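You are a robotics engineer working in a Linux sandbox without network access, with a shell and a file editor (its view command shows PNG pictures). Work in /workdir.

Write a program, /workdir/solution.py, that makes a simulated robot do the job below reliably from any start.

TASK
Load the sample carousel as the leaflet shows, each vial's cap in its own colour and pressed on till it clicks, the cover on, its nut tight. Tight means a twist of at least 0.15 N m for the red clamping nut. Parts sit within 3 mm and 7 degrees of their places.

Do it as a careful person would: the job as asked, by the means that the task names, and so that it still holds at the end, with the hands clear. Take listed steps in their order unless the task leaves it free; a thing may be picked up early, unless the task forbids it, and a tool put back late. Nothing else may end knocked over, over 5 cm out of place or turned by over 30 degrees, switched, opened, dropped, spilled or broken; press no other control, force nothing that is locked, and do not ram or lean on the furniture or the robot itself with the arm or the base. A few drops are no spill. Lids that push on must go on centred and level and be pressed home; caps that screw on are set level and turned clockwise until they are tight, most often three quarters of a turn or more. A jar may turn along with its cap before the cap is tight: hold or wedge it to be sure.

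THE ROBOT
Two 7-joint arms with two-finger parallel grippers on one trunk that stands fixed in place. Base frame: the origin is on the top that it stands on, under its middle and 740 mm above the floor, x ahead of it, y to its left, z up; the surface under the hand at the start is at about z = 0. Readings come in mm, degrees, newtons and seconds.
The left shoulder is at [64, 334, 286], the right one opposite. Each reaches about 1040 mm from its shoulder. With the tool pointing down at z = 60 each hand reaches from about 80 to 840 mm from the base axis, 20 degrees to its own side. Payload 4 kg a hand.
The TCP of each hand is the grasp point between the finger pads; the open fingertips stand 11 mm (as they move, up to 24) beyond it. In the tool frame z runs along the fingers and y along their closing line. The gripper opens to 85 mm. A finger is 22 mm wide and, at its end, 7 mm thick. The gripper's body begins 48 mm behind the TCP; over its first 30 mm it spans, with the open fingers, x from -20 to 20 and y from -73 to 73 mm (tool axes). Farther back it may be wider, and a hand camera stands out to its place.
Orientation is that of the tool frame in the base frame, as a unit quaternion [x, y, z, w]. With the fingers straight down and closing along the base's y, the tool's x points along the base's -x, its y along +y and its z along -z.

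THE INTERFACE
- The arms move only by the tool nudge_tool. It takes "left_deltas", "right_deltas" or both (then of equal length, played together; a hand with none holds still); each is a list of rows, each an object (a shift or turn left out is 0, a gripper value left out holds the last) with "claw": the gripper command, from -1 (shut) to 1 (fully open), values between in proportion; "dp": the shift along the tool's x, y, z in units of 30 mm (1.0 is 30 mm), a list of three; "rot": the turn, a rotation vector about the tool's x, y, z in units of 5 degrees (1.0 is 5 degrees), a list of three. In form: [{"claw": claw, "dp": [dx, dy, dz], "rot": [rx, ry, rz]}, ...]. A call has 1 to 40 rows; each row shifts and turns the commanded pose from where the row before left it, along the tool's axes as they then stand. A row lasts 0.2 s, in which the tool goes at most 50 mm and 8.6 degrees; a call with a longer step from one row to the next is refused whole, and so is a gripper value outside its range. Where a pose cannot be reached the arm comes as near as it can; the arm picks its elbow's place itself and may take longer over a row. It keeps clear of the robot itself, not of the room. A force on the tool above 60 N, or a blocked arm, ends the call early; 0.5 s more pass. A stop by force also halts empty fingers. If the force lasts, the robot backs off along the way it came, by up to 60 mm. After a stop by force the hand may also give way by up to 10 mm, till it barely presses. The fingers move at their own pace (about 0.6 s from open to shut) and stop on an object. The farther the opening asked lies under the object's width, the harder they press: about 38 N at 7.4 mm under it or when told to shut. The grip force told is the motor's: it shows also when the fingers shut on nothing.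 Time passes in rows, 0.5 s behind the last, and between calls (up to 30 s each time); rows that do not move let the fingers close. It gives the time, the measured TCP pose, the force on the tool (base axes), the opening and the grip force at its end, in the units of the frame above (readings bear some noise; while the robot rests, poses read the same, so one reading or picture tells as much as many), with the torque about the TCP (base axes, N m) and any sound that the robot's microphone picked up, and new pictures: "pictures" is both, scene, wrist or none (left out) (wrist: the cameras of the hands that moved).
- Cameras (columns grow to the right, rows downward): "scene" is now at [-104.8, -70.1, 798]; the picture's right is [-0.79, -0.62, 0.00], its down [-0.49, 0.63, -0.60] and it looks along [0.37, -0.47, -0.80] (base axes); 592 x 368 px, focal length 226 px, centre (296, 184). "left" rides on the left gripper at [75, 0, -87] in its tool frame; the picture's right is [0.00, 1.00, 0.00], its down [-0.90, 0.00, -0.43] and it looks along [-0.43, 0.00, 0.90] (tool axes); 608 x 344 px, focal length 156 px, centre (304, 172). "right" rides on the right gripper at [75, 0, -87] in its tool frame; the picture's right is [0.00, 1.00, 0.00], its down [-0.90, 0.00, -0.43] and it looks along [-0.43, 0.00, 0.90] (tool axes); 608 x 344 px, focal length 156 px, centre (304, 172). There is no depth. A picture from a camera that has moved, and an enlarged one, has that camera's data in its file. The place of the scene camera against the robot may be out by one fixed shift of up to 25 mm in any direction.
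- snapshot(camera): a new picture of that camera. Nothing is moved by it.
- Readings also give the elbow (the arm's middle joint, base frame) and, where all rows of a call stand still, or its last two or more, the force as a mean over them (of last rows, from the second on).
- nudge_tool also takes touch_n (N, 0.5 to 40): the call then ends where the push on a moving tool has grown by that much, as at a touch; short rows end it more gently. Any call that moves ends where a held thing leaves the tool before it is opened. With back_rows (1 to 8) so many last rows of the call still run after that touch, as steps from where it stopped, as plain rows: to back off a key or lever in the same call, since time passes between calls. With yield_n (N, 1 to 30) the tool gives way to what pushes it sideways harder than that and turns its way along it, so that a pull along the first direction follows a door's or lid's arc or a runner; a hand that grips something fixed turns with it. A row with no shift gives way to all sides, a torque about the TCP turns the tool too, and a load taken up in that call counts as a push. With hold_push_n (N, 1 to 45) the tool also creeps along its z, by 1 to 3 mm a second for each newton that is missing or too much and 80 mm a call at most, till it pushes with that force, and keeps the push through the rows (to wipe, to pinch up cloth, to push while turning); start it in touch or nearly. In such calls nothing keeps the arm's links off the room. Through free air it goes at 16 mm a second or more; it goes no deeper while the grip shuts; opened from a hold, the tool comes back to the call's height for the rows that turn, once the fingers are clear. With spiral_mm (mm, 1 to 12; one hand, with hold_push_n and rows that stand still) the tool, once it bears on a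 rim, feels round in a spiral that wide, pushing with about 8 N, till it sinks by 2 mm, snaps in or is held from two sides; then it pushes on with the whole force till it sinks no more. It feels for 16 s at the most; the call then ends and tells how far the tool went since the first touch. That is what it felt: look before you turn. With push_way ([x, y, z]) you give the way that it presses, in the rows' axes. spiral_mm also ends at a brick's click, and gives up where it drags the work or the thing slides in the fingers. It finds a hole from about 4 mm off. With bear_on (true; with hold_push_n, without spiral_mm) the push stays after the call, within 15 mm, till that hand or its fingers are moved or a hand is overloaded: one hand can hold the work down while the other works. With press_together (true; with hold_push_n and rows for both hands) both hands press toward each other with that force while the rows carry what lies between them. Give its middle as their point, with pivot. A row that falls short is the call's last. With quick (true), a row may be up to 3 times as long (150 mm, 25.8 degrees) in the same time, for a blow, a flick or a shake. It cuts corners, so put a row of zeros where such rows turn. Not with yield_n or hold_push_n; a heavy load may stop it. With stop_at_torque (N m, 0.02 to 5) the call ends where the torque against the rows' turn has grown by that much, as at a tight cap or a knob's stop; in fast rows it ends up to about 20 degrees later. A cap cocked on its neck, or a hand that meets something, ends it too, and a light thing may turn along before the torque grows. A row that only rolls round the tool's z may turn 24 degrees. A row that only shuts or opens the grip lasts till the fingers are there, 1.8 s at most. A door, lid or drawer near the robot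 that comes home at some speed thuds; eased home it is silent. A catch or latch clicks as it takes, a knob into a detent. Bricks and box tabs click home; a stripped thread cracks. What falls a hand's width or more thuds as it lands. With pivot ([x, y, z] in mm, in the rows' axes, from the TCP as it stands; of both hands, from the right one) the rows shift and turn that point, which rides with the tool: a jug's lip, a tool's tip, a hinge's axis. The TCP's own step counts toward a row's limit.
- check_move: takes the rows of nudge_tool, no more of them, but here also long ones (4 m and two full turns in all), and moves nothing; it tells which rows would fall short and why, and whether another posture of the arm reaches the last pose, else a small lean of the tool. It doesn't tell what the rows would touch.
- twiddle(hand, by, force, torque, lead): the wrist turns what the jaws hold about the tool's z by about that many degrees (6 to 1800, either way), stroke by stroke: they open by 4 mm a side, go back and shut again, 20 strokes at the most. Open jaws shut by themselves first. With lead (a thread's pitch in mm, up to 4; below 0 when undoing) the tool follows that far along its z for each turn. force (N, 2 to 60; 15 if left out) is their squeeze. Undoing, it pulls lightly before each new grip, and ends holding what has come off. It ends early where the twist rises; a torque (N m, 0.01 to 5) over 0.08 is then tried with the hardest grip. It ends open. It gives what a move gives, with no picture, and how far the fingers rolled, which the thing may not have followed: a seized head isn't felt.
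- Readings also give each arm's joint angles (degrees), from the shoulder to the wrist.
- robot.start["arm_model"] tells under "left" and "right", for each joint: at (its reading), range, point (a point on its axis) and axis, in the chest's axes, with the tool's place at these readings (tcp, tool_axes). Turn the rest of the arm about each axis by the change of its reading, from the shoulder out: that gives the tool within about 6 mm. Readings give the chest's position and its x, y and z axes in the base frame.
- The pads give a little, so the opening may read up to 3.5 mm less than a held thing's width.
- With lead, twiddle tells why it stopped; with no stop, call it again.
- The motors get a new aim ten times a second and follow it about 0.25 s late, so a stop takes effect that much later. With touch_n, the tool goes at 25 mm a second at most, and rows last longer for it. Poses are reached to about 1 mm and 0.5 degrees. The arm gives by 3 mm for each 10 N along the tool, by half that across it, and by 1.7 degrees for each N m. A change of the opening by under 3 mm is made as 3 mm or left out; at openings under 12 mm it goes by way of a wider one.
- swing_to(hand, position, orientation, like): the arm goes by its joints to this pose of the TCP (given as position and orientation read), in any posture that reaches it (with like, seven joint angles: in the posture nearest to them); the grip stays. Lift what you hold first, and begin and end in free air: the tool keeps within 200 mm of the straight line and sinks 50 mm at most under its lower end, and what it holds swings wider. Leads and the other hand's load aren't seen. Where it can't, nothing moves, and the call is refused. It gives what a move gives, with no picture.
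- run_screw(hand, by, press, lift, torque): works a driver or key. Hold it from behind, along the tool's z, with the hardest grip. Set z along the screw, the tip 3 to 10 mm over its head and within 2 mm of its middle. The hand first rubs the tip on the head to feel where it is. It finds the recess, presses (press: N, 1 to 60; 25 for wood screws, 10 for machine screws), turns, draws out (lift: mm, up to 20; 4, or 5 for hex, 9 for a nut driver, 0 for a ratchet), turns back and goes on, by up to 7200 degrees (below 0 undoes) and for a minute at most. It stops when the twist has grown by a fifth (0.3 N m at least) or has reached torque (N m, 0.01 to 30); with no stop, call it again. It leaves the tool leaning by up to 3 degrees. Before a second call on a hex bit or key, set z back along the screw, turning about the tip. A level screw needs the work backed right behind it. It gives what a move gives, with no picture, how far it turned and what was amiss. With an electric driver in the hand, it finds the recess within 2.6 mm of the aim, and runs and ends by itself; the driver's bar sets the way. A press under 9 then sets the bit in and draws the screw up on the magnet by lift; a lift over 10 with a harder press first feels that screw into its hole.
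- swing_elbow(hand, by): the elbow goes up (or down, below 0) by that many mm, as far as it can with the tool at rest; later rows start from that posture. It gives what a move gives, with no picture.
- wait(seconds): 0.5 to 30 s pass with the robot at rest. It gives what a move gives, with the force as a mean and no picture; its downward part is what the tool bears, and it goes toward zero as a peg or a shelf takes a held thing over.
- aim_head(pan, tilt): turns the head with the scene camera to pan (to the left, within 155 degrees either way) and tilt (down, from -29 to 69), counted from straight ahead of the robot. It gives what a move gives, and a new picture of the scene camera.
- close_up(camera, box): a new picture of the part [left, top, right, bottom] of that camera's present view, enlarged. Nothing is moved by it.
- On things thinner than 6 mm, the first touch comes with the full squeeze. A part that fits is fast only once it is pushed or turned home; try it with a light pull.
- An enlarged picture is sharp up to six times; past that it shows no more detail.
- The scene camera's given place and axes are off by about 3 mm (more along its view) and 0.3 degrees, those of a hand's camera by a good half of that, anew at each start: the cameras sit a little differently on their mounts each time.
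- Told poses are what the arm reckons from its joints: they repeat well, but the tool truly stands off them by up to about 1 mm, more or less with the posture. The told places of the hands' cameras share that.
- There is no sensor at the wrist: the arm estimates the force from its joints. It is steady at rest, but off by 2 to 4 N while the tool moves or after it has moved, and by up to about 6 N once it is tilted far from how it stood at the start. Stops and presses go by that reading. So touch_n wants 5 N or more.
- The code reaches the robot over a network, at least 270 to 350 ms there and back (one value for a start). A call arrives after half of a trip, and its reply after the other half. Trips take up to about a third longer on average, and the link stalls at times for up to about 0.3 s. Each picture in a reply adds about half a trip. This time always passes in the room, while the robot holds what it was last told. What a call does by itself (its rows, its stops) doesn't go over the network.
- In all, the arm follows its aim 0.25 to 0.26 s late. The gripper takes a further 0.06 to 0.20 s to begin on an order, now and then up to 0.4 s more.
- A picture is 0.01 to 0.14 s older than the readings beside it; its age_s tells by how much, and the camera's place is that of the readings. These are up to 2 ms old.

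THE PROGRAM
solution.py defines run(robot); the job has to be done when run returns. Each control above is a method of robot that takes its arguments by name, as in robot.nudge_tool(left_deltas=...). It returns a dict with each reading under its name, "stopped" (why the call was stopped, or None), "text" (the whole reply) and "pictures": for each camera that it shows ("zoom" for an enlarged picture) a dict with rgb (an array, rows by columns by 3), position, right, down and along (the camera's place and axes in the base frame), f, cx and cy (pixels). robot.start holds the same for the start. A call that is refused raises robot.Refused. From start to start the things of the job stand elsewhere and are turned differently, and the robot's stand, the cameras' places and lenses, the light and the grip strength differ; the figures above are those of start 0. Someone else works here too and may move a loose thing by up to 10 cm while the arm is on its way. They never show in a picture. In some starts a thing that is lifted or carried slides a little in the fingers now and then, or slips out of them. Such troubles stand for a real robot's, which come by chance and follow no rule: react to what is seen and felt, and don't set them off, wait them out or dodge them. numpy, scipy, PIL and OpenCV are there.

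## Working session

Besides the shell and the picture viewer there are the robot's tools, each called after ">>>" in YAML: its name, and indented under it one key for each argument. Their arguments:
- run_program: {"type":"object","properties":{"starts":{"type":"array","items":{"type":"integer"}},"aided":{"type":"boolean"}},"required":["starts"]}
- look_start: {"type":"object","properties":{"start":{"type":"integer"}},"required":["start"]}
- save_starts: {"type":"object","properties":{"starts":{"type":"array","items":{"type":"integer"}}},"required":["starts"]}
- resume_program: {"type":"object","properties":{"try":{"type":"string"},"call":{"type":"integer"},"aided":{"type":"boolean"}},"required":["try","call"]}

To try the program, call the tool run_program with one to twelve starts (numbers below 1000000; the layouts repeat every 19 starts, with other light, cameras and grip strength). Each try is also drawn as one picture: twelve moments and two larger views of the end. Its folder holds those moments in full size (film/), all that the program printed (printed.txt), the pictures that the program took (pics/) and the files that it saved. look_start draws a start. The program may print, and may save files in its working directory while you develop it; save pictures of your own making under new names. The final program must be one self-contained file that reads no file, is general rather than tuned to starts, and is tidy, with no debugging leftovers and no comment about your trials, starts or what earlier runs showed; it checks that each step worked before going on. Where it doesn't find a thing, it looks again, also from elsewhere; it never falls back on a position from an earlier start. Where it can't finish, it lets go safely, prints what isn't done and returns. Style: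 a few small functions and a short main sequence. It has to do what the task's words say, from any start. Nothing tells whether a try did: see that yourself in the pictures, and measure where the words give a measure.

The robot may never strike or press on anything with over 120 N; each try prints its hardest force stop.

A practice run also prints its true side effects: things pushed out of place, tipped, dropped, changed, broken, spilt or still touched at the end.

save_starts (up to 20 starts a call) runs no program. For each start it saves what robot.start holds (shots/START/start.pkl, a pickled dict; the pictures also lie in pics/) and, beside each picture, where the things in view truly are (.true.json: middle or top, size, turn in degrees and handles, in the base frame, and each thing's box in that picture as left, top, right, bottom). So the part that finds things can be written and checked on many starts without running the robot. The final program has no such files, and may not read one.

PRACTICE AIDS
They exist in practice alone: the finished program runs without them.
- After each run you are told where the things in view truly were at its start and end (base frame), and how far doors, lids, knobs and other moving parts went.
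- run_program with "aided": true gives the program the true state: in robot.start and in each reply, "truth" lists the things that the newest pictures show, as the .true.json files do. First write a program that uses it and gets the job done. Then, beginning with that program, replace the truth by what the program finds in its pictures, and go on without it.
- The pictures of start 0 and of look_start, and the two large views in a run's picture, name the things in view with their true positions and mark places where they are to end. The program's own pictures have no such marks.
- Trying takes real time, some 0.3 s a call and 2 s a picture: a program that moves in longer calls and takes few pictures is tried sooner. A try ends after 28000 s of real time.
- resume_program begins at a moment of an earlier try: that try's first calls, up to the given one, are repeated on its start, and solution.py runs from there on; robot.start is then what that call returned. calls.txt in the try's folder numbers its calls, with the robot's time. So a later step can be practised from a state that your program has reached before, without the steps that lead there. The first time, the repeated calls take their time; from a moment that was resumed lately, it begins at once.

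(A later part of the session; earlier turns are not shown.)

View /workdir/pics/scenes1.png

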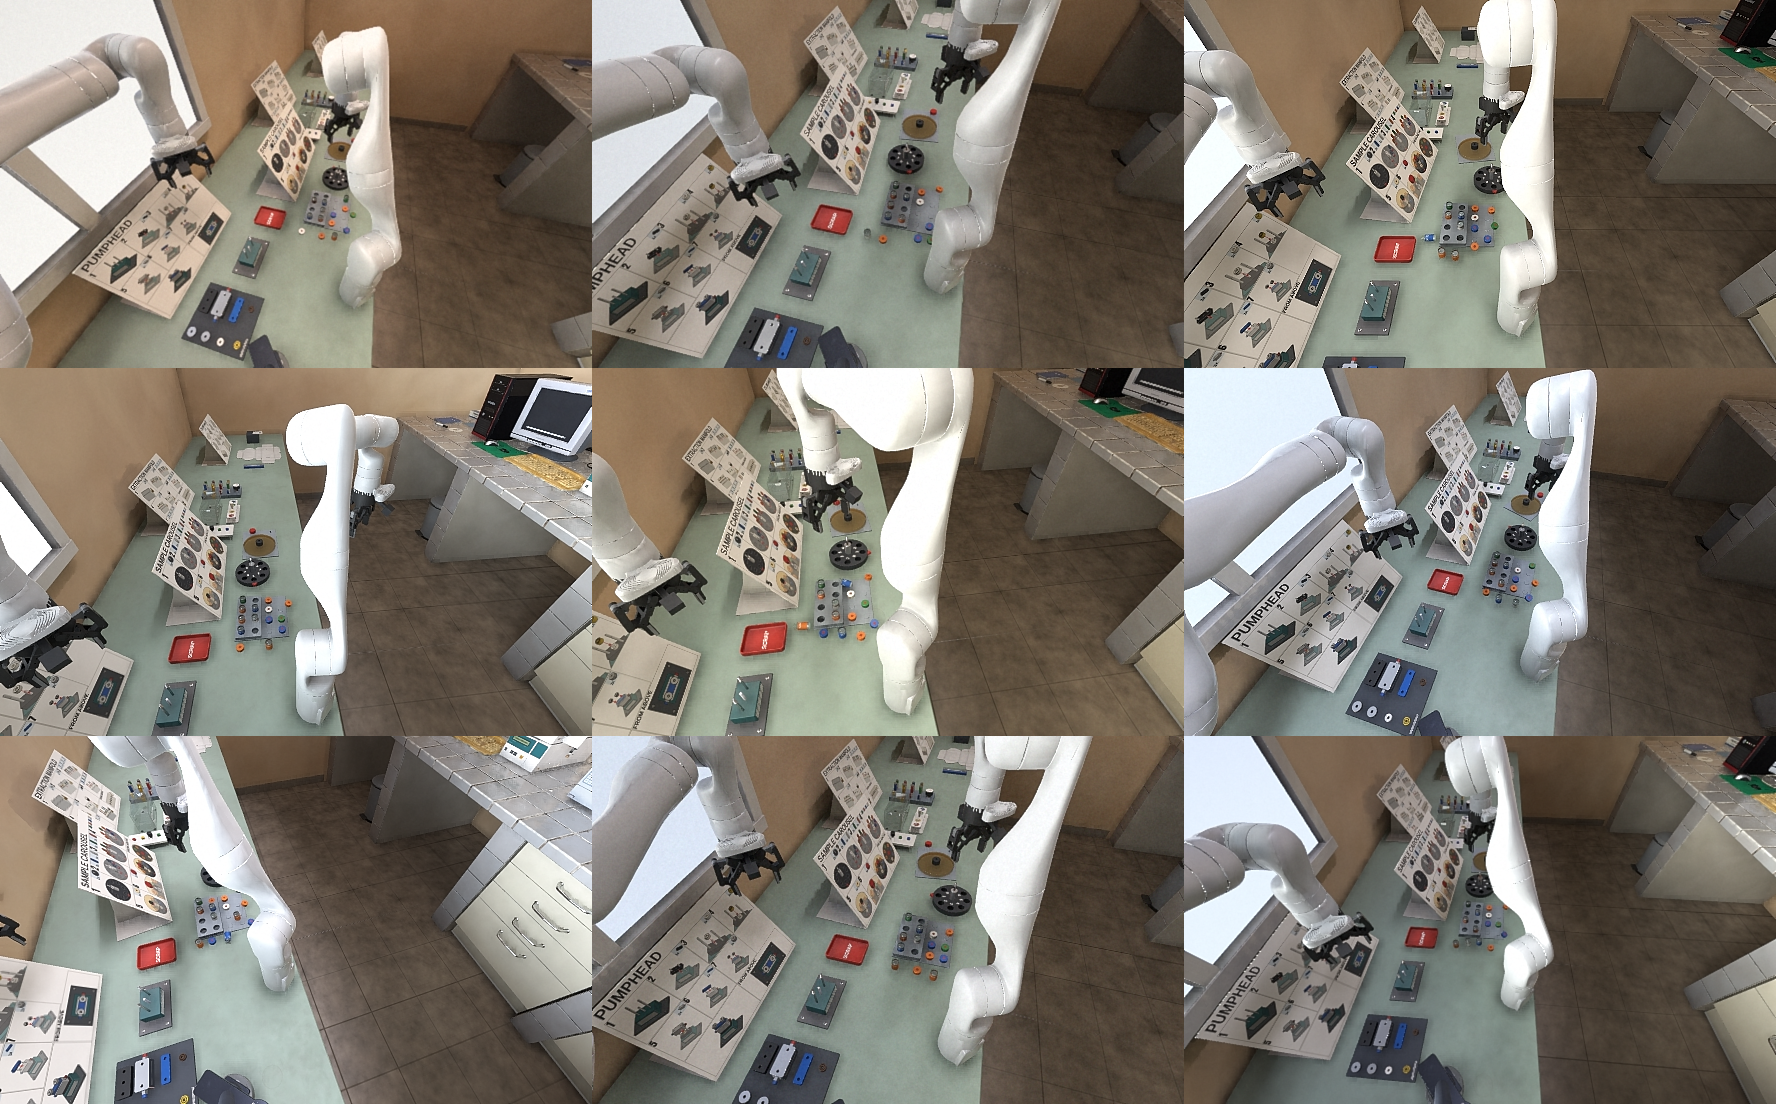

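```bash
cd /workdir; python3 - <<'E'
import json,pickle
for k in range(19):
    s=pickle.load(open(f'shots/{k}/start.pkl','rb'))
    print('=====',k,s['right_position'],s['right_orientation'],s['left_position'],s['head pan, tilt'],s['chest position'], s['pictures']['right']['f'], s['pictures']['scene']['f'])
    seen={}
    for c in ['scene','right','left']:
        for t in json.load(open(f'shots/{k}/pics/000_{c}.true.json'))['things']:
            seen[(t['name'],tuple(t['centre']))]=t
    for key in sorted(seen):
        t=seen[key]
        print('  ',t['name'],t['centre'],t['size'],'yaw',t['yaw'],'tilt',t['tilt'],t['foot_top_z'],{a:b for a,b in t.items() if a not in('name','centre','size','yaw','tilt','foot_top_z','box')} or '')
E
```

```text
===== 0 [418.7, -625.0, 320.7] [0.001, 1.0, 0.002, 0.002] [376.1, -1.8, 255.1] [-51.8, 53.0] [-0.2, -0.1, 285.9] 155.8 225.5
   blue snap cap [259.0, -481.0, 6.0] [25.0, 25.0, 12.0] yaw -140.0 tilt 0 [0.0, 12.0] 
   blue snap cap [327.0, -346.0, 6.0] [25.0, 25.0, 12.0] yaw -160.0 tilt 0 [0.0, 12.0] 
   blue vial [351.0, -285.0, 24.0] [22.0, 22.0, 47.0] yaw 137.0 tilt 0 [0.0, 47.0] 
   blue vial [408.0, -450.0, 30.0] [22.0, 22.0, 47.0] yaw -45.0 tilt 0 [6.0, 53.0] 
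   carousel cover [700.0, -765.0, 23.0] [152.0, 152.0, 34.0] yaw 123.0 tilt 0 [6.0, 40.0] 
   green snap cap [372.0, -553.0, 12.0] [25.0, 25.0, 12.0] yaw 90.0 tilt 0 [6.0, 18.0] 
   green vial [472.0, -449.0, 30.0] [22.0, 22.0, 47.0] yaw -45.0 tilt 0 [6.0, 53.0] 
   orange snap cap [300.0, -443.0, 12.0] [25.0, 25.0, 12.0] yaw -23.0 tilt 0 [6.0, 18.0] 
   orange snap cap [312.0, -540.0, 6.0] [25.0, 25.0, 12.0] yaw 5.0 tilt 0 [0.0, 12.0] 
   orange snap cap [405.0, -515.0, 12.0] [25.0, 25.0, 12.0] yaw 135.0 tilt 0 [6.0, 18.0] 
   orange vial [249.0, -393.0, 24.0] [22.0, 22.0, 47.0] yaw 33.0 tilt 0 [0.0, 47.0] 
   orange vial [346.0, -388.0, 30.0] [22.0, 22.0, 47.0] yaw -45.0 tilt 0 [6.0, 53.0] 
   orange vial [441.0, -418.0, 30.0] [22.0, 22.0, 47.0] yaw -45.0 tilt 0 [6.0, 53.0] 
   sample carousel [504.0, -626.0, 50.0] [144.0, 156.0, 99.0] yaw 150.0 tilt 0 [0.0, 99.0] 
   white snap cap [374.0, -484.0, 12.0] [25.0, 25.0, 12.0] yaw 135.0 tilt 0 [6.0, 18.0] 
   white vial [377.0, -419.0, 30.0] [22.0, 22.0, 47.0] yaw -45.0 tilt 0 [6.0, 53.0] 
===== 1 [509.7, -564.1, 255.5] [0.0, 1.0, 0.0, 0.0] [451.2, -89.7, 272.9] [-57.7, 53.9] [0.0, -0.1, 285.8] 155.8 259.4
   blue snap cap [281.0, -453.0, 12.0] [25.0, 25.0, 12.0] yaw 135.0 tilt 0 [6.0, 18.0] 
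   blue snap cap [343.0, -453.0, 12.0] [25.0, 25.0, 12.0] yaw 135.0 tilt 0 [6.0, 18.0] 
   blue vial [292.0, -364.0, 24.0] [22.0, 22.0, 47.0] yaw 25.0 tilt 0 [0.0, 47.0] 
   blue vial [366.0, -537.0, 30.0] [22.0, 22.0, 47.0] yaw -48.0 tilt 0 [6.0, 53.0] 
   carousel cover [678.0, -774.0, 23.0] [152.0, 152.0, 34.0] yaw 134.0 tilt 0 [6.0, 40.0] 
   green snap cap [312.0, -484.0, 12.0] [25.0, 25.0, 12.0] yaw 135.0 tilt 0 [6.0, 18.0] 
   green vial [472.0, -449.0, 30.0] [22.0, 22.0, 47.0] yaw -45.0 tilt 0 [6.0, 53.0] 
   orange snap cap [267.0, -494.0, 6.0] [25.0, 25.0, 12.0] yaw 132.0 tilt 0 [0.0, 12.0] 
   orange snap cap [312.0, -422.0, 12.0] [25.0, 25.0, 12.0] yaw 135.0 tilt 0 [6.0, 18.0] 
   orange snap cap [401.0, -492.0, 12.0] [25.0, 25.0, 12.0] yaw 26.0 tilt 0 [6.0, 18.0] 
   orange vial [327.0, -314.0, 24.0] [22.0, 22.0, 47.0] yaw 19.0 tilt 0 [0.0, 47.0] 
   orange vial [346.0, -388.0, 30.0] [22.0, 22.0, 47.0] yaw -45.0 tilt 0 [6.0, 53.0] 
   orange vial [441.0, -418.0, 30.0] [22.0, 22.0, 47.0] yaw -45.0 tilt 0 [6.0, 53.0] 
   sample carousel [533.0, -562.0, 50.0] [144.0, 156.0, 99.0] yaw 131.0 tilt 0 [0.0, 99.0] 
   white snap cap [261.0, -413.0, 6.0] [25.0, 25.0, 12.0] yaw 38.0 tilt 0 [0.0, 12.0] 
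   white vial [377.0, -419.0, 30.0] [22.0, 22.0, 47.0] yaw -45.0 tilt 0 [6.0, 53.0] 
===== 2 [496.2, -565.5, 250.0] [0.0, 1.0, 0.0, 0.0] [372.3, -53.2, 347.1] [-50.6, 57.7] [-0.0, 0.1, 285.9] 155.8 227.9
   blue snap cap [281.0, -453.0, 12.0] [25.0, 25.0, 12.0] yaw 135.0 tilt 0 [6.0, 18.0] 
   blue snap cap [345.0, -299.0, 6.0] [25.0, 25.0, 12.0] yaw -41.0 tilt 0 [0.0, 12.0] 
   blue vial [378.0, -356.0, 30.0] [22.0, 22.0, 47.0] yaw -45.0 tilt 0 [6.0, 53.0] 
   blue vial [408.0, -450.0, 30.0] [22.0, 22.0, 47.0] yaw -45.0 tilt 0 [6.0, 53.0] 
   carousel cover [663.0, -774.0, 23.0] [152.0, 152.0, 34.0] yaw 153.0 tilt 0 [6.0, 40.0] 
   green snap cap [312.0, -484.0, 12.0] [25.0, 25.0, 12.0] yaw 135.0 tilt 0 [6.0, 18.0] 
   green vial [472.0, -449.0, 30.0] [22.0, 22.0, 47.0] yaw -45.0 tilt 0 [6.0, 53.0] 
   orange snap cap [306.0, -401.0, 12.0] [25.0, 25.0, 12.0] yaw -60.0 tilt 0 [6.0, 18.0] 
   orange snap cap [342.0, -453.0, 12.0] [25.0, 25.0, 12.0] yaw 45.0 tilt 0 [6.0, 18.0] 
   orange snap cap [372.0, -552.0, 12.0] [25.0, 25.0, 12.0] yaw -67.0 tilt 0 [6.0, 18.0] 
   orange vial [255.0, -383.0, 24.0] [22.0, 22.0, 47.0] yaw 169.0 tilt 0 [0.0, 47.0] 
   orange vial [409.0, -387.0, 30.0] [22.0, 22.0, 47.0] yaw -45.0 tilt 0 [6.0, 53.0] 
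   orange vial [441.0, -418.0, 30.0] [22.0, 22.0, 47.0] yaw -45.0 tilt 0 [6.0, 53.0] 
   sample carousel [542.0, -581.0, 50.0] [144.0, 156.0, 99.0] yaw 66.0 tilt 0 [0.0, 99.0] 
   white snap cap [374.0, -484.0, 12.0] [25.0, 25.0, 12.0] yaw 135.0 tilt 0 [6.0, 18.0] 
   white vial [377.0, -419.0, 30.0] [22.0, 22.0, 47.0] yaw -45.0 tilt 0 [6.0, 53.0] 
===== 3 [427.7, -449.8, 249.2] [0.0, 1.0, 0.0, 0.0] [374.7, -30.3, 273.3] [-46.0, 55.1] [0.0, 0.0, 285.7] 155.8 279.1
   blue snap cap [203.0, -401.0, 6.0] [25.0, 25.0, 12.0] yaw 99.0 tilt 0 [0.0, 12.0] 
   blue snap cap [308.0, -418.0, 12.0] [25.0, 25.0, 12.0] yaw 135.0 tilt 0 [6.0, 18.0] 
   blue vial [224.0, -352.0, 24.0] [22.0, 22.0, 47.0] yaw -158.0 tilt 0 [0.0, 47.0] 
   blue vial [373.0, -415.0, 30.0] [22.0, 22.0, 47.0] yaw -45.0 tilt 0 [6.0, 53.0] 
   carousel cover [622.0, -712.0, 23.0] [152.0, 152.0, 34.0] yaw 125.0 tilt 0 [6.0, 40.0] 
   green snap cap [276.0, -449.0, 12.0] [25.0, 25.0, 12.0] yaw 135.0 tilt 0 [6.0, 18.0] 
   green vial [436.0, -414.0, 30.0] [22.0, 22.0, 47.0] yaw -45.0 tilt 0 [6.0, 53.0] 
   orange snap cap [261.0, -319.0, 6.0] [25.0, 25.0, 12.0] yaw 63.0 tilt 0 [0.0, 12.0] 
   orange snap cap [276.0, -387.0, 12.0] [25.0, 25.0, 12.0] yaw 135.0 tilt 0 [6.0, 18.0] 
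   orange snap cap [295.0, -517.0, 6.0] [25.0, 25.0, 12.0] yaw -82.0 tilt 0 [0.0, 12.0] 
   orange vial [261.0, -249.0, 24.0] [22.0, 22.0, 47.0] yaw 76.0 tilt 0 [0.0, 47.0] 
   orange vial [356.0, -502.0, 30.0] [22.0, 22.0, 47.0] yaw -178.0 tilt 0 [6.0, 53.0] 
   orange vial [374.0, -351.0, 30.0] [22.0, 22.0, 47.0] yaw -45.0 tilt 0 [6.0, 53.0] 
   sample carousel [483.0, -564.0, 50.0] [144.0, 156.0, 99.0] yaw -145.0 tilt 0 [0.0, 99.0] 
   white snap cap [339.0, -449.0, 12.0] [25.0, 25.0, 12.0] yaw 135.0 tilt 0 [6.0, 18.0] 
   white vial [342.0, -384.0, 30.0] [22.0, 22.0, 47.0] yaw -45.0 tilt 0 [6.0, 53.0] 
===== 4 [449.7, -602.8, 250.1] [-0.001, 1.0, 0.0, 0.001] [537.3, -79.4, 303.8] [-34.2, 47.8] [0.1, -0.0, 285.8] 155.8 297.9
   blue snap cap [253.0, -426.0, 6.0] [25.0, 25.0, 12.0] yaw 77.0 tilt 0 [0.0, 12.0] 
   blue snap cap [333.0, -432.0, 12.0] [25.0, 25.0, 12.0] yaw -132.0 tilt 0 [6.0, 18.0] 
   blue vial [378.0, -356.0, 30.0] [22.0, 22.0, 47.0] yaw -45.0 tilt 0 [6.0, 53.0] 
   blue vial [408.0, -450.0, 30.0] [22.0, 22.0, 47.0] yaw -45.0 tilt 0 [6.0, 53.0] 
   carousel cover [639.0, -794.0, 23.0] [152.0, 152.0, 34.0] yaw 146.0 tilt 0 [6.0, 40.0] 
   green snap cap [312.0, -484.0, 12.0] [25.0, 25.0, 12.0] yaw 135.0 tilt 0 [6.0, 18.0] 
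   green vial [472.0, -449.0, 30.0] [22.0, 22.0, 47.0] yaw -45.0 tilt 0 [6.0, 53.0] 
   orange snap cap [293.0, -389.0, 6.0] [25.0, 25.0, 12.0] yaw 71.0 tilt 0 [0.0, 12.0] 
   orange snap cap [314.0, -336.0, 6.0] [25.0, 25.0, 12.0] yaw 142.0 tilt 0 [0.0, 12.0] 
   orange snap cap [327.0, -543.0, 9.0] [25.0, 25.0, 12.0] yaw 76.0 tilt 17 [-1.0, 20.0] 
   orange vial [359.0, -297.0, 24.0] [22.0, 22.0, 47.0] yaw 109.0 tilt 0 [0.0, 47.0] 
   orange vial [409.0, -387.0, 30.0] [22.0, 22.0, 47.0] yaw -45.0 tilt 0 [6.0, 53.0] 
   orange vial [441.0, -418.0, 30.0] [22.0, 22.0, 47.0] yaw -45.0 tilt 0 [6.0, 53.0] 
   sample carousel [563.0, -590.0, 50.0] [144.0, 156.0, 99.0] yaw -129.0 tilt 0 [0.0, 99.0] 
   white snap cap [364.0, -510.0, 12.0] [25.0, 25.0, 12.0] yaw 41.0 tilt 0 [6.0, 18.0] 
   white vial [377.0, -419.0, 30.0] [22.0, 22.0, 47.0] yaw -45.0 tilt 0 [6.0, 53.0] 
===== 5 [394.8, -487.4, 335.0] [0.0, 1.0, 0.0, 0.0] [375.1, -32.2, 250.7] [-31.5, 51.2] [0.1, 0.1, 285.7] 155.8 282.4
   blue snap cap [256.0, -467.0, 10.0] [25.0, 25.0, 12.0] yaw 105.0 tilt 22 [-2.0, 22.0] 
   blue snap cap [356.0, -294.0, 6.0] [25.0, 25.0, 12.0] yaw 87.0 tilt 0 [0.0, 12.0] 
   blue vial [378.0, -356.0, 30.0] [22.0, 22.0, 47.0] yaw -45.0 tilt 0 [6.0, 53.0] 
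   blue vial [408.0, -450.0, 30.0] [22.0, 22.0, 47.0] yaw -45.0 tilt 0 [6.0, 53.0] 
   carousel cover [670.0, -761.0, 23.0] [152.0, 152.0, 34.0] yaw 124.0 tilt 0 [6.0, 40.0] 
   green snap cap [365.0, -559.0, 12.0] [25.0, 25.0, 12.0] yaw 73.0 tilt 0 [6.0, 18.0] 
   green vial [516.0, -410.0, 11.0] [22.0, 22.0, 47.0] yaw -48.0 tilt 90 [-4.0, 26.0] 
   orange snap cap [312.0, -422.0, 12.0] [25.0, 25.0, 12.0] yaw 135.0 tilt 0 [6.0, 18.0] 
   orange snap cap [343.0, -515.0, 12.0] [25.0, 25.0, 12.0] yaw 135.0 tilt 0 [6.0, 18.0] 
   orange snap cap [405.0, -515.0, 12.0] [25.0, 25.0, 12.0] yaw 135.0 tilt 0 [6.0, 18.0] 
   orange vial [302.0, -359.0, 24.0] [22.0, 22.0, 47.0] yaw -38.0 tilt 0 [0.0, 47.0] 
   orange vial [346.0, -388.0, 30.0] [22.0, 22.0, 47.0] yaw -45.0 tilt 0 [6.0, 53.0] 
   orange vial [441.0, -418.0, 30.0] [22.0, 22.0, 47.0] yaw -45.0 tilt 0 [6.0, 53.0] 
   sample carousel [512.0, -629.0, 50.0] [144.0, 156.0, 99.0] yaw 36.0 tilt 0 [0.0, 99.0] 
   white snap cap [374.0, -484.0, 12.0] [25.0, 25.0, 12.0] yaw 135.0 tilt 0 [6.0, 18.0] 
   white vial [255.0, -406.0, 24.0] [22.0, 22.0, 47.0] yaw 54.0 tilt 0 [0.0, 47.0] 
===== 6 [409.8, -436.3, 343.6] [0.0, 1.0, 0.0, 0.0] [539.8, -63.3, 320.4] [-50.3, 48.6] [0.1, 0.0, 285.8] 155.8 259.6
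   blue snap cap [298.0, -526.0, 6.0] [25.0, 25.0, 12.0] yaw -144.0 tilt 0 [0.0, 12.0] 
   blue snap cap [313.0, -326.0, 6.0] [25.0, 25.0, 12.0] yaw 94.0 tilt 0 [0.0, 12.0] 
   blue vial [378.0, -356.0, 30.0] [22.0, 22.0, 47.0] yaw -45.0 tilt 0 [6.0, 53.0] 
   blue vial [408.0, -450.0, 30.0] [22.0, 22.0, 47.0] yaw -45.0 tilt 0 [6.0, 53.0] 
   carousel cover [686.0, -756.0, 23.0] [152.0, 152.0, 34.0] yaw 125.0 tilt 0 [6.0, 40.0] 
   green snap cap [247.0, -476.0, 6.0] [25.0, 25.0, 12.0] yaw 4.0 tilt 0 [0.0, 12.0] 
   green vial [510.0, -404.0, 11.0] [22.0, 22.0, 47.0] yaw 139.0 tilt 90 [-2.0, 24.0] 
   orange snap cap [241.0, -408.0, 6.0] [25.0, 25.0, 12.0] yaw 7.0 tilt 0 [0.0, 12.0] 
   orange snap cap [312.0, -422.0, 12.0] [25.0, 25.0, 12.0] yaw 135.0 tilt 0 [6.0, 18.0] 
   orange snap cap [380.0, -558.0, 12.0] [25.0, 25.0, 12.0] yaw -93.0 tilt 0 [6.0, 18.0] 
   orange vial [282.0, -369.0, 24.0] [22.0, 22.0, 47.0] yaw 135.0 tilt 0 [0.0, 47.0] 
   orange vial [346.0, -388.0, 30.0] [22.0, 22.0, 47.0] yaw -45.0 tilt 0 [6.0, 53.0] 
   orange vial [409.0, -387.0, 30.0] [22.0, 22.0, 47.0] yaw -45.0 tilt 0 [6.0, 53.0] 
   sample carousel [513.0, -617.0, 50.0] [144.0, 156.0, 99.0] yaw -143.0 tilt 0 [0.0, 99.0] 
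   white snap cap [350.0, -495.0, 12.0] [25.0, 25.0, 12.0] yaw 46.0 tilt 0 [6.0, 18.0] 
   white vial [377.0, -419.0, 30.0] [22.0, 22.0, 47.0] yaw -45.0 tilt 0 [6.0, 53.0] 
===== 7 [432.0, -454.7, 260.8] [0.0, 1.0, 0.0, 0.0] [369.7, -69.4, 356.8] [-37.1, 52.8] [0.1, -0.1, 285.9] 155.8 244.5
   blue snap cap [343.0, -453.0, 12.0] [25.0, 25.0, 12.0] yaw 135.0 tilt 0 [6.0, 18.0] 
   blue snap cap [374.0, -596.0, 6.0] [25.0, 25.0, 12.0] yaw -106.0 tilt 0 [0.0, 12.0] 
   blue vial [378.0, -356.0, 30.0] [22.0, 22.0, 47.0] yaw -45.0 tilt 0 [6.0, 53.0] 
   blue vial [408.0, -450.0, 30.0] [22.0, 22.0, 47.0] yaw -45.0 tilt 0 [6.0, 53.0] 
   carousel cover [679.0, -739.0, 23.0] [152.0, 152.0, 34.0] yaw 146.0 tilt 0 [6.0, 40.0] 
   green snap cap [253.0, -443.0, 10.0] [25.0, 25.0, 12.0] yaw 1.0 tilt 23 [-2.0, 22.0] 
   green vial [472.0, -449.0, 30.0] [22.0, 22.0, 47.0] yaw -45.0 tilt 0 [6.0, 53.0] 
   orange snap cap [312.0, -422.0, 12.0] [25.0, 25.0, 12.0] yaw 135.0 tilt 0 [6.0, 18.0] 
   orange snap cap [343.0, -515.0, 12.0] [25.0, 25.0, 12.0] yaw 135.0 tilt 0 [6.0, 18.0] 
   orange snap cap [405.0, -515.0, 12.0] [25.0, 25.0, 12.0] yaw 135.0 tilt 0 [6.0, 18.0] 
   orange vial [275.0, -371.0, 24.0] [22.0, 22.0, 47.0] yaw 81.0 tilt 0 [0.0, 47.0] 
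   orange vial [354.0, -319.0, 24.0] [22.0, 22.0, 47.0] yaw 104.0 tilt 0 [0.0, 47.0] 
   orange vial [441.0, -418.0, 30.0] [22.0, 22.0, 47.0] yaw -45.0 tilt 0 [6.0, 53.0] 
   sample carousel [531.0, -600.0, 50.0] [144.0, 156.0, 99.0] yaw -47.0 tilt 0 [0.0, 99.0] 
   white snap cap [374.0, -484.0, 12.0] [25.0, 25.0, 12.0] yaw 135.0 tilt 0 [6.0, 18.0] 
   white vial [377.0, -419.0, 30.0] [22.0, 22.0, 47.0] yaw -45.0 tilt 0 [6.0, 53.0] 
===== 8 [412.2, -629.7, 303.6] [0.001, 1.0, 0.0, -0.001] [375.3, -27.0, 259.8] [-51.9, 46.7] [0.1, -0.1, 286.0] 155.8 248.1
   blue snap cap [241.0, -433.0, 6.0] [25.0, 25.0, 12.0] yaw -107.0 tilt 0 [0.0, 12.0] 
   blue snap cap [343.0, -453.0, 12.0] [25.0, 25.0, 12.0] yaw 135.0 tilt 0 [6.0, 18.0] 
   blue vial [330.0, -339.0, 24.0] [22.0, 22.0, 47.0] yaw -1.0 tilt 0 [0.0, 47.0] 
   blue vial [378.0, -356.0, 30.0] [22.0, 22.0, 47.0] yaw -45.0 tilt 0 [6.0, 53.0] 
   carousel cover [680.0, -756.0, 23.0] [152.0, 152.0, 34.0] yaw 123.0 tilt 0 [6.0, 40.0] 
   green snap cap [312.0, -484.0, 12.0] [25.0, 25.0, 12.0] yaw 135.0 tilt 0 [6.0, 18.0] 
   green vial [472.0, -449.0, 30.0] [22.0, 22.0, 47.0] yaw -45.0 tilt 0 [6.0, 53.0] 
   orange snap cap [270.0, -385.0, 6.0] [25.0, 25.0, 12.0] yaw 4.0 tilt 0 [0.0, 12.0] 
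   orange snap cap [361.0, -578.0, 9.0] [25.0, 25.0, 12.0] yaw 139.0 tilt 18 [0.0, 19.0] 
   orange snap cap [405.0, -515.0, 12.0] [25.0, 25.0, 12.0] yaw 135.0 tilt 0 [6.0, 18.0] 
   orange vial [346.0, -388.0, 30.0] [22.0, 22.0, 47.0] yaw -45.0 tilt 0 [6.0, 53.0] 
   orange vial [355.0, -292.0, 24.0] [22.0, 22.0, 47.0] yaw -100.0 tilt 0 [0.0, 47.0] 
   orange vial [441.0, -418.0, 30.0] [22.0, 22.0, 47.0] yaw -45.0 tilt 0 [6.0, 53.0] 
   sample carousel [490.0, -645.0, 50.0] [144.0, 156.0, 99.0] yaw -142.0 tilt 0 [0.0, 99.0] 
   white snap cap [374.0, -484.0, 12.0] [25.0, 25.0, 12.0] yaw 135.0 tilt 0 [6.0, 18.0] 
   white vial [377.0, -419.0, 30.0] [22.0, 22.0, 47.0] yaw -45.0 tilt 0 [6.0, 53.0] 
===== 9 [481.6, -545.0, 294.7] [0.0, 1.0, 0.0, -0.001] [460.0, -0.4, 357.6] [-29.6, 46.6] [-0.1, 0.0, 285.7] 155.8 225.9
   blue snap cap [255.0, -455.0, 11.0] [25.0, 25.0, 12.0] yaw 2.0 tilt 25 [-1.0, 22.0] 
   blue snap cap [343.0, -453.0, 12.0] [25.0, 25.0, 12.0] yaw 135.0 tilt 0 [6.0, 18.0] 
   blue vial [378.0, -356.0, 30.0] [22.0, 22.0, 47.0] yaw -45.0 tilt 0 [6.0, 53.0] 
   blue vial [408.0, -450.0, 30.0] [22.0, 22.0, 47.0] yaw -45.0 tilt 0 [6.0, 53.0] 
   carousel cover [679.0, -751.0, 23.0] [152.0, 152.0, 34.0] yaw 134.0 tilt 0 [6.0, 40.0] 
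   green snap cap [304.0, -530.0, 6.0] [25.0, 25.0, 12.0] yaw 46.0 tilt 0 [0.0, 12.0] 
   green vial [380.0, -548.0, 30.0] [22.0, 22.0, 47.0] yaw -82.0 tilt 0 [6.0, 53.0] 
   orange snap cap [286.0, -354.0, 6.0] [25.0, 25.0, 12.0] yaw 68.0 tilt 0 [0.0, 12.0] 
   orange snap cap [312.0, -422.0, 12.0] [25.0, 25.0, 12.0] yaw 135.0 tilt 0 [6.0, 18.0] 
   orange snap cap [343.0, -515.0, 12.0] [25.0, 25.0, 12.0] yaw 135.0 tilt 0 [6.0, 18.0] 
   orange vial [254.0, -392.0, 24.0] [22.0, 22.0, 47.0] yaw 166.0 tilt 0 [0.0, 47.0] 
   orange vial [346.0, -388.0, 30.0] [22.0, 22.0, 47.0] yaw -45.0 tilt 0 [6.0, 53.0] 
   orange vial [441.0, -418.0, 30.0] [22.0, 22.0, 47.0] yaw -45.0 tilt 0 [6.0, 53.0] 
   sample carousel [518.0, -600.0, 50.0] [144.0, 156.0, 99.0] yaw 66.0 tilt 0 [0.0, 99.0] 
   white snap cap [343.0, -296.0, 6.0] [25.0, 25.0, 12.0] yaw -36.0 tilt 0 [0.0, 12.0] 
   white vial [377.0, -419.0, 30.0] [22.0, 22.0, 47.0] yaw -45.0 tilt 0 [6.0, 53.0] 
===== 10 [383.1, -566.6, 344.0] [0.0, 1.0, 0.0, 0.0] [375.6, -23.5, 262.3] [-32.0, 51.3] [-0.2, 0.0, 285.8] 155.8 270.8
   blue snap cap [190.0, -346.0, 6.0] [25.0, 25.0, 12.0] yaw 47.0 tilt 0 [0.0, 12.0] 
   blue snap cap [203.0, -400.0, 12.0] [25.0, 25.0, 12.0] yaw 136.0 tilt 0 [6.0, 18.0] 
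   blue vial [299.0, -302.0, 30.0] [22.0, 22.0, 47.0] yaw -44.0 tilt 0 [6.0, 53.0] 
   blue vial [330.0, -396.0, 30.0] [22.0, 22.0, 47.0] yaw -44.0 tilt 0 [6.0, 53.0] 
   carousel cover [627.0, -668.0, 23.0] [152.0, 152.0, 34.0] yaw 141.0 tilt 0 [6.0, 40.0] 
   green snap cap [163.0, -377.0, 6.0] [25.0, 25.0, 12.0] yaw 45.0 tilt 0 [0.0, 12.0] 
   green vial [394.0, -394.0, 30.0] [22.0, 22.0, 47.0] yaw -44.0 tilt 0 [6.0, 53.0] 
   orange snap cap [246.0, -250.0, 6.0] [25.0, 25.0, 12.0] yaw 46.0 tilt 0 [0.0, 12.0] 
   orange snap cap [307.0, -525.0, 9.0] [25.0, 25.0, 12.0] yaw 158.0 tilt 18 [-2.0, 21.0] 
   orange snap cap [328.0, -461.0, 12.0] [25.0, 25.0, 12.0] yaw 136.0 tilt 0 [6.0, 18.0] 
   orange vial [267.0, -335.0, 30.0] [22.0, 22.0, 47.0] yaw -44.0 tilt 0 [6.0, 53.0] 
   orange vial [331.0, -332.0, 30.0] [22.0, 22.0, 47.0] yaw -44.0 tilt 0 [6.0, 53.0] 
   orange vial [362.0, -363.0, 30.0] [22.0, 22.0, 47.0] yaw -44.0 tilt 0 [6.0, 53.0] 
   sample carousel [489.0, -503.0, 50.0] [144.0, 156.0, 99.0] yaw -114.0 tilt 0 [0.0, 99.0] 
   white snap cap [297.0, -430.0, 12.0] [25.0, 25.0, 12.0] yaw 136.0 tilt 0 [6.0, 18.0] 
   white vial [282.0, -215.0, 24.0] [22.0, 22.0, 47.0] yaw 90.0 tilt 0 [0.0, 47.0] 
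===== 11 [422.2, -622.7, 275.1] [0.0, 1.0, 0.0, 0.0] [539.6, -66.0, 303.1] [-44.6, 45.1] [0.0, 0.1, 285.9] 155.8 279.8
   blue snap cap [281.0, -453.0, 12.0] [25.0, 25.0, 12.0] yaw 135.0 tilt 0 [6.0, 18.0] 
   blue snap cap [343.0, -453.0, 12.0] [25.0, 25.0, 12.0] yaw 135.0 tilt 0 [6.0, 18.0] 
   blue vial [408.0, -450.0, 30.0] [22.0, 22.0, 47.0] yaw -45.0 tilt 0 [6.0, 53.0] 
   blue vial [425.0, -317.0, 11.0] [22.0, 22.0, 47.0] yaw 138.0 tilt 90 [-4.0, 26.0] 
   carousel cover [663.0, -762.0, 23.0] [152.0, 152.0, 34.0] yaw 143.0 tilt 0 [6.0, 40.0] 
   green snap cap [302.0, -511.0, 11.0] [25.0, 25.0, 12.0] yaw 95.0 tilt 28 [-3.0, 25.0] 
   green vial [472.0, -449.0, 30.0] [22.0, 22.0, 47.0] yaw -45.0 tilt 0 [6.0, 53.0] 
   orange snap cap [291.0, -404.0, 11.0] [25.0, 25.0, 12.0] yaw -84.0 tilt 26 [-2.0, 24.0] 
   orange snap cap [357.0, -552.0, 12.0] [25.0, 25.0, 12.0] yaw -132.0 tilt 0 [6.0, 18.0] 
   orange snap cap [405.0, -516.0, 12.0] [25.0, 25.0, 12.0] yaw 135.0 tilt 0 [6.0, 18.0] 
   orange vial [307.0, -333.0, 24.0] [22.0, 22.0, 47.0] yaw 126.0 tilt 0 [0.0, 47.0] 
   orange vial [345.0, -309.0, 24.0] [22.0, 22.0, 47.0] yaw 117.0 tilt 0 [0.0, 47.0] 
   orange vial [441.0, -418.0, 30.0] [22.0, 22.0, 47.0] yaw -45.0 tilt 0 [6.0, 53.0] 
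   sample carousel [465.0, -665.0, 50.0] [144.0, 156.0, 99.0] yaw -125.0 tilt 0 [0.0, 99.0] 
   white snap cap [374.0, -484.0, 12.0] [25.0, 25.0, 12.0] yaw 135.0 tilt 0 [6.0, 18.0] 
   white vial [377.0, -419.0, 30.0] [22.0, 22.0, 47.0] yaw -45.0 tilt 0 [6.0, 53.0] 
===== 12 [212.1, -780.0, 291.7] [0.0, 1.0, 0.0, 0.0] [376.1, -4.7, 348.9] [-50.7, 40.2] [-0.1, -0.1, 285.7] 155.8 267.4
   blue snap cap [281.0, -453.0, 12.0] [25.0, 25.0, 12.0] yaw 135.0 tilt 0 [6.0, 18.0] 
   blue snap cap [343.0, -453.0, 12.0] [25.0, 25.0, 12.0] yaw 135.0 tilt 0 [6.0, 18.0] 
   blue vial [378.0, -356.0, 30.0] [22.0, 22.0, 47.0] yaw -45.0 tilt 0 [6.0, 53.0] 
   blue vial [408.0, -450.0, 30.0] [22.0, 22.0, 47.0] yaw -45.0 tilt 0 [6.0, 53.0] 
   carousel cover [670.0, -733.0, 23.0] [152.0, 152.0, 34.0] yaw 137.0 tilt 0 [6.0, 40.0] 
   green snap cap [312.0, -484.0, 12.0] [25.0, 25.0, 12.0] yaw 135.0 tilt 0 [6.0, 18.0] 
   green vial [472.0, -449.0, 30.0] [22.0, 22.0, 47.0] yaw -45.0 tilt 0 [6.0, 53.0] 
   orange snap cap [339.0, -554.0, 10.0] [25.0, 25.0, 12.0] yaw -23.0 tilt 19 [-1.0, 21.0] 
   orange snap cap [345.0, -317.0, 6.0] [25.0, 25.0, 12.0] yaw -164.0 tilt 0 [0.0, 12.0] 
   orange snap cap [405.0, -515.0, 12.0] [25.0, 25.0, 12.0] yaw 135.0 tilt 0 [6.0, 18.0] 
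   orange vial [274.0, -380.0, 24.0] [22.0, 22.0, 47.0] yaw -39.0 tilt 0 [0.0, 47.0] 
   orange vial [409.0, -387.0, 30.0] [22.0, 22.0, 47.0] yaw -45.0 tilt 0 [6.0, 53.0] 
   orange vial [441.0, -418.0, 30.0] [22.0, 22.0, 47.0] yaw -45.0 tilt 0 [6.0, 53.0] 
   sample carousel [555.0, -579.0, 50.0] [144.0, 156.0, 99.0] yaw -128.0 tilt 0 [0.0, 99.0] 
   white snap cap [374.0, -484.0, 12.0] [25.0, 25.0, 12.0] yaw 135.0 tilt 0 [6.0, 18.0] 
   white vial [377.0, -419.0, 30.0] [22.0, 22.0, 47.0] yaw -45.0 tilt 0 [6.0, 53.0] 
===== 13 [366.4, -452.4, 348.9] [0.0, 1.0, 0.0, -0.001] [451.4, -89.4, 293.6] [-53.1, 43.8] [-0.0, -0.1, 285.9] 155.8 302.5
   blue snap cap [244.0, -446.0, 9.0] [25.0, 25.0, 12.0] yaw -22.0 tilt 16 [0.0, 18.0] 
   blue snap cap [344.0, -331.0, 6.0] [25.0, 25.0, 12.0] yaw 45.0 tilt 0 [0.0, 12.0] 
   blue vial [295.0, -361.0, 24.0] [22.0, 22.0, 47.0] yaw 176.0 tilt 0 [0.0, 47.0] 
   blue vial [414.0, -502.0, 27.0] [22.0, 22.0, 47.0] yaw 97.0 tilt 70 [4.0, 50.0] 
   carousel cover [648.0, -771.0, 23.0] [152.0, 152.0, 34.0] yaw 141.0 tilt 0 [6.0, 40.0] 
   green snap cap [312.0, -484.0, 12.0] [25.0, 25.0, 12.0] yaw 135.0 tilt 0 [6.0, 18.0] 
   green vial [471.0, -449.0, 30.0] [22.0, 22.0, 47.0] yaw -45.0 tilt 0 [6.0, 53.0] 
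   orange snap cap [250.0, -391.0, 6.0] [25.0, 25.0, 12.0] yaw 125.0 tilt 0 [0.0, 12.0] 
   orange snap cap [312.0, -422.0, 12.0] [25.0, 25.0, 12.0] yaw 135.0 tilt 0 [6.0, 18.0] 
   orange snap cap [378.0, -579.0, 10.0] [25.0, 25.0, 12.0] yaw 14.0 tilt 18 [0.0, 20.0] 
   orange vial [346.0, -388.0, 30.0] [22.0, 22.0, 47.0] yaw -45.0 tilt 0 [6.0, 53.0] 
   orange vial [412.0, -307.0, 11.0] [22.0, 22.0, 47.0] yaw 132.0 tilt 90 [-2.0, 24.0] 
   orange vial [441.0, -418.0, 30.0] [22.0, 22.0, 47.0] yaw -45.0 tilt 0 [6.0, 53.0] 
   sample carousel [502.0, -623.0, 50.0] [144.0, 156.0, 99.0] yaw -51.0 tilt 0 [0.0, 99.0] 
   white snap cap [374.0, -484.0, 12.0] [25.0, 25.0, 12.0] yaw 135.0 tilt 0 [6.0, 18.0] 
   white vial [377.0, -419.0, 30.0] [22.0, 22.0, 47.0] yaw -45.0 tilt 0 [6.0, 53.0] 
===== 14 [473.1, -621.6, 271.8] [0.0, 1.0, 0.0, -0.001] [453.1, -81.2, 281.4] [-29.3, 48.4] [0.0, 0.0, 285.7] 155.8 249.0
   blue snap cap [253.0, -449.0, 10.0] [25.0, 25.0, 12.0] yaw 33.0 tilt 22 [-2.0, 22.0] 
   blue snap cap [343.0, -453.0, 12.0] [25.0, 25.0, 12.0] yaw 135.0 tilt 0 [6.0, 18.0] 
   blue vial [299.0, -348.0, 24.0] [22.0, 22.0, 47.0] yaw -65.0 tilt 0 [0.0, 47.0] 
   blue vial [408.0, -450.0, 30.0] [22.0, 22.0, 47.0] yaw -45.0 tilt 0 [6.0, 53.0] 
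   carousel cover [702.0, -766.0, 23.0] [152.0, 152.0, 34.0] yaw 109.0 tilt 0 [6.0, 40.0] 
   green snap cap [366.0, -550.0, 12.0] [25.0, 25.0, 12.0] yaw 131.0 tilt 0 [6.0, 18.0] 
   green vial [472.0, -449.0, 30.0] [22.0, 22.0, 47.0] yaw -45.0 tilt 0 [6.0, 53.0] 
   orange snap cap [294.0, -509.0, 10.0] [25.0, 25.0, 12.0] yaw -117.0 tilt 19 [-1.0, 20.0] 
   orange snap cap [312.0, -422.0, 12.0] [25.0, 25.0, 12.0] yaw 135.0 tilt 0 [6.0, 18.0] 
   orange snap cap [352.0, -327.0, 6.0] [25.0, 25.0, 12.0] yaw -142.0 tilt 0 [0.0, 12.0] 
   orange vial [346.0, -388.0, 30.0] [22.0, 22.0, 47.0] yaw -45.0 tilt 0 [6.0, 53.0] 
   orange vial [409.0, -387.0, 30.0] [22.0, 22.0, 47.0] yaw -45.0 tilt 0 [6.0, 53.0] 
   orange vial [441.0, -418.0, 30.0] [22.0, 22.0, 47.0] yaw -45.0 tilt 0 [6.0, 53.0] 
   sample carousel [526.0, -602.0, 50.0] [144.0, 156.0, 99.0] yaw 97.0 tilt 0 [0.0, 99.0] 
   white snap cap [374.0, -484.0, 12.0] [25.0, 25.0, 12.0] yaw 135.0 tilt 0 [6.0, 18.0] 
   white vial [254.0, -390.0, 24.0] [22.0, 22.0, 47.0] yaw -97.0 tilt 0 [0.0, 47.0] 
===== 15 [465.2, -520.8, 263.7] [-0.001, 1.0, 0.0, -0.001] [543.5, -0.7, 295.1] [-63.3, 55.5] [-0.1, -0.1, 285.9] 155.8 253.3
   blue snap cap [252.0, -470.0, 9.0] [25.0, 25.0, 12.0] yaw 83.0 tilt 17 [-1.0, 20.0] 
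   blue snap cap [332.0, -340.0, 6.0] [25.0, 25.0, 12.0] yaw -134.0 tilt 0 [0.0, 12.0] 
   blue vial [290.0, -376.0, 11.0] [22.0, 22.0, 47.0] yaw 38.0 tilt 90 [0.0, 22.0] 
   blue vial [408.0, -450.0, 30.0] [22.0, 22.0, 47.0] yaw -45.0 tilt 0 [6.0, 53.0] 
   carousel cover [637.0, -782.0, 23.0] [152.0, 152.0, 34.0] yaw 139.0 tilt 0 [6.0, 40.0] 
   green snap cap [382.0, -580.0, 9.0] [25.0, 25.0, 12.0] yaw 13.0 tilt 17 [-1.0, 20.0] 
   green vial [472.0, -449.0, 30.0] [22.0, 22.0, 47.0] yaw -45.0 tilt 0 [6.0, 53.0] 
   orange snap cap [322.0, -532.0, 11.0] [25.0, 25.0, 12.0] yaw 114.0 tilt 25 [-2.0, 23.0] 
   orange snap cap [405.0, -515.0, 12.0] [25.0, 25.0, 12.0] yaw 135.0 tilt 0 [6.0, 18.0] 
   orange snap cap [439.0, -482.0, 13.0] [25.0, 25.0, 12.0] yaw -124.0 tilt 0 [7.0, 19.0] 
   orange vial [305.0, -461.0, 30.0] [22.0, 22.0, 47.0] yaw -170.0 tilt 0 [6.0, 53.0] 
   orange vial [358.0, -308.0, 24.0] [22.0, 22.0, 47.0] yaw 36.0 tilt 0 [0.0, 47.0] 
   orange vial [441.0, -418.0, 30.0] [22.0, 22.0, 47.0] yaw -45.0 tilt 0 [6.0, 53.0] 
   sample carousel [506.0, -622.0, 50.0] [144.0, 156.0, 99.0] yaw -48.0 tilt 0 [0.0, 99.0] 
   white snap cap [374.0, -484.0, 12.0] [25.0, 25.0, 12.0] yaw 135.0 tilt 0 [6.0, 18.0] 
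   white vial [377.0, -419.0, 30.0] [22.0, 22.0, 47.0] yaw -45.0 tilt 0 [6.0, 53.0] 
===== 16 [395.6, -578.4, 299.3] [0.001, 1.0, 0.0, 0.0] [541.9, -41.2, 307.3] [-30.5, 48.4] [0.1, -0.0, 285.8] 155.8 299.3
   blue snap cap [283.0, -459.0, 12.0] [25.0, 25.0, 12.0] yaw 136.0 tilt 0 [6.0, 18.0] 
   blue snap cap [345.0, -457.0, 12.0] [25.0, 25.0, 12.0] yaw 136.0 tilt 0 [6.0, 18.0] 
   blue vial [378.0, -359.0, 30.0] [22.0, 22.0, 47.0] yaw -44.0 tilt 0 [6.0, 53.0] 
   blue vial [410.0, -453.0, 30.0] [22.0, 22.0, 47.0] yaw -44.0 tilt 0 [6.0, 53.0] 
   carousel cover [679.0, -719.0, 23.0] [152.0, 152.0, 34.0] yaw 142.0 tilt 0 [6.0, 40.0] 
   green snap cap [314.0, -489.0, 12.0] [25.0, 25.0, 12.0] yaw 136.0 tilt 0 [6.0, 18.0] 
   green vial [473.0, -450.0, 30.0] [22.0, 22.0, 47.0] yaw -44.0 tilt 0 [6.0, 53.0] 
   orange snap cap [292.0, -366.0, 6.0] [25.0, 25.0, 12.0] yaw 68.0 tilt 0 [0.0, 12.0] 
   orange snap cap [313.0, -427.0, 12.0] [25.0, 25.0, 12.0] yaw 136.0 tilt 0 [6.0, 18.0] 
   orange snap cap [358.0, -541.0, 12.0] [25.0, 25.0, 12.0] yaw 151.0 tilt 0 [6.0, 18.0] 
   orange vial [247.0, -393.0, 24.0] [22.0, 22.0, 47.0] yaw 92.0 tilt 0 [0.0, 47.0] 
   orange vial [337.0, -314.0, 24.0] [22.0, 22.0, 47.0] yaw 95.0 tilt 0 [0.0, 47.0] 
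   orange vial [410.0, -389.0, 30.0] [22.0, 22.0, 47.0] yaw -44.0 tilt 0 [6.0, 53.0] 
   sample carousel [479.0, -639.0, 50.0] [144.0, 156.0, 99.0] yaw 134.0 tilt 0 [0.0, 99.0] 
   white snap cap [377.0, -488.0, 12.0] [25.0, 25.0, 12.0] yaw 136.0 tilt 0 [6.0, 18.0] 
   white vial [378.0, -423.0, 30.0] [22.0, 22.0, 47.0] yaw -44.0 tilt 0 [6.0, 53.0] 
===== 17 [524.7, -576.2, 250.7] [0.0, 1.0, 0.0, 0.0] [375.9, -1.3, 268.3] [-40.6, 52.2] [-0.1, 0.1, 285.8] 155.8 229.6
   blue snap cap [258.0, -476.0, 11.0] [25.0, 25.0, 12.0] yaw 93.0 tilt 28 [-3.0, 25.0] 
   blue snap cap [342.0, -462.0, 12.0] [25.0, 25.0, 12.0] yaw 134.0 tilt 0 [6.0, 18.0] 
   blue vial [296.0, -373.0, 24.0] [22.0, 22.0, 47.0] yaw -39.0 tilt 0 [0.0, 47.0] 
   blue vial [407.0, -460.0, 30.0] [22.0, 22.0, 47.0] yaw -46.0 tilt 0 [6.0, 53.0] 
   carousel cover [656.0, -737.0, 23.0] [152.0, 152.0, 34.0] yaw 136.0 tilt 0 [6.0, 40.0] 
   green snap cap [311.0, -493.0, 12.0] [25.0, 25.0, 12.0] yaw 134.0 tilt 0 [6.0, 18.0] 
   green vial [471.0, -459.0, 30.0] [22.0, 22.0, 47.0] yaw -46.0 tilt 0 [6.0, 53.0] 
   orange snap cap [251.0, -394.0, 6.0] [25.0, 25.0, 12.0] yaw -127.0 tilt 0 [0.0, 12.0] 
   orange snap cap [363.0, -587.0, 10.0] [25.0, 25.0, 12.0] yaw -11.0 tilt 19 [-2.0, 21.0] 
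   orange snap cap [404.0, -525.0, 12.0] [25.0, 25.0, 12.0] yaw 134.0 tilt 0 [6.0, 18.0] 
   orange vial [346.0, -397.0, 30.0] [22.0, 22.0, 47.0] yaw -46.0 tilt 0 [6.0, 53.0] 
   orange vial [347.0, -297.0, 24.0] [22.0, 22.0, 47.0] yaw -164.0 tilt 0 [0.0, 47.0] 
   orange vial [409.0, -397.0, 30.0] [22.0, 22.0, 47.0] yaw -46.0 tilt 0 [6.0, 53.0] 
   sample carousel [534.0, -592.0, 50.0] [144.0, 156.0, 99.0] yaw -35.0 tilt 0 [0.0, 99.0] 
   white snap cap [373.0, -494.0, 12.0] [25.0, 25.0, 12.0] yaw 134.0 tilt 0 [6.0, 18.0] 
   white vial [323.0, -339.0, 24.0] [22.0, 22.0, 47.0] yaw -126.0 tilt 0 [0.0, 47.0] 
===== 18 [210.7, -780.9, 284.9] [0.0, 1.0, 0.0, 0.0] [376.3, -6.8, 259.8] [-63.5, 56.5] [0.2, 0.1, 285.6] 155.8 262.1
   blue snap cap [247.0, -481.0, 6.0] [25.0, 25.0, 12.0] yaw -162.0 tilt 0 [0.0, 12.0] 
   blue snap cap [281.0, -524.0, 12.0] [25.0, 25.0, 12.0] yaw 135.0 tilt 0 [6.0, 18.0] 
   blue vial [346.0, -364.0, 24.0] [22.0, 22.0, 47.0] yaw 164.0 tilt 0 [0.0, 47.0] 
   blue vial [378.0, -426.0, 30.0] [22.0, 22.0, 47.0] yaw -45.0 tilt 0 [6.0, 53.0] 
   carousel cover [630.0, -826.0, 23.0] [152.0, 152.0, 34.0] yaw 115.0 tilt 0 [6.0, 40.0] 
   green snap cap [423.0, -419.0, 6.0] [25.0, 25.0, 12.0] yaw 43.0 tilt 0 [0.0, 12.0] 
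   green vial [472.0, -520.0, 30.0] [22.0, 22.0, 47.0] yaw -45.0 tilt 0 [6.0, 53.0] 
   orange snap cap [303.0, -586.0, 10.0] [25.0, 25.0, 12.0] yaw 113.0 tilt 21 [-2.0, 22.0] 
   orange snap cap [312.0, -493.0, 12.0] [25.0, 25.0, 12.0] yaw 135.0 tilt 0 [6.0, 18.0] 
   orange snap cap [405.0, -586.0, 12.0] [25.0, 25.0, 12.0] yaw 135.0 tilt 0 [6.0, 18.0] 
   orange vial [330.0, -541.0, 30.0] [22.0, 22.0, 47.0] yaw -9.0 tilt 0 [6.0, 53.0] 
   orange vial [409.0, -457.0, 30.0] [22.0, 22.0, 47.0] yaw -45.0 tilt 0 [6.0, 53.0] 
   orange vial [441.0, -489.0, 30.0] [22.0, 22.0, 47.0] yaw -45.0 tilt 0 [6.0, 53.0] 
   sample carousel [471.0, -695.0, 50.0] [144.0, 156.0, 99.0] yaw -40.0 tilt 0 [0.0, 99.0] 
   white snap cap [280.0, -428.0, 6.0] [25.0, 25.0, 12.0] yaw 93.0 tilt 0 [0.0, 12.0] 
   white vial [377.0, -490.0, 30.0] [22.0, 22.0, 47.0] yaw -45.0 tilt 0 [6.0, 53.0] 
```

>>> look_start:
  start: 5

```text
time_s: 0.0
left_position: [375.1, -32.2, 250.7]
left_orientation: [0.0, 1.0, 0.0, 0.0]
left_force: [0.0, 0.0, 0.0]
left_ft_torque: [0.0, 0.0, 0.0]
left_gripper_width: 85.2
left_finger_force: 0.1
left_joint angles: [42.2, 26.4, -10.2, 83.3, 4.8, 70.7, 127.0]
left_elbow: [200.9, 209.0, 663.0]
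right_position: [394.8, -487.4, 335.0]
right_orientation: [0.0, 1.0, 0.0, 0.0]
right_force: [0.0, 0.0, 0.0]
right_ft_torque: [0.0, 0.0, 0.0]
right_gripper_width: 85.2
right_finger_force: 0.0
right_joint angles: [5.7, 8.8, 36.9, 93.2, -5.3, 79.8, -148.2]
right_elbow: [129.0, -329.9, 701.1]
chest position: [0.1, 0.1, 285.7]
chest axes: [[1.0, 0.0, 0.0], [0.0, 1.0, 0.0], [0.0, 0.0, 1.0]]
head pan, tilt: [-31.5, 51.2]
pictures: runs/002_start5/pics/000_scene.png, runs/002_start5/pics/000_right.png, runs/002_start5/pics/000_left.png
```

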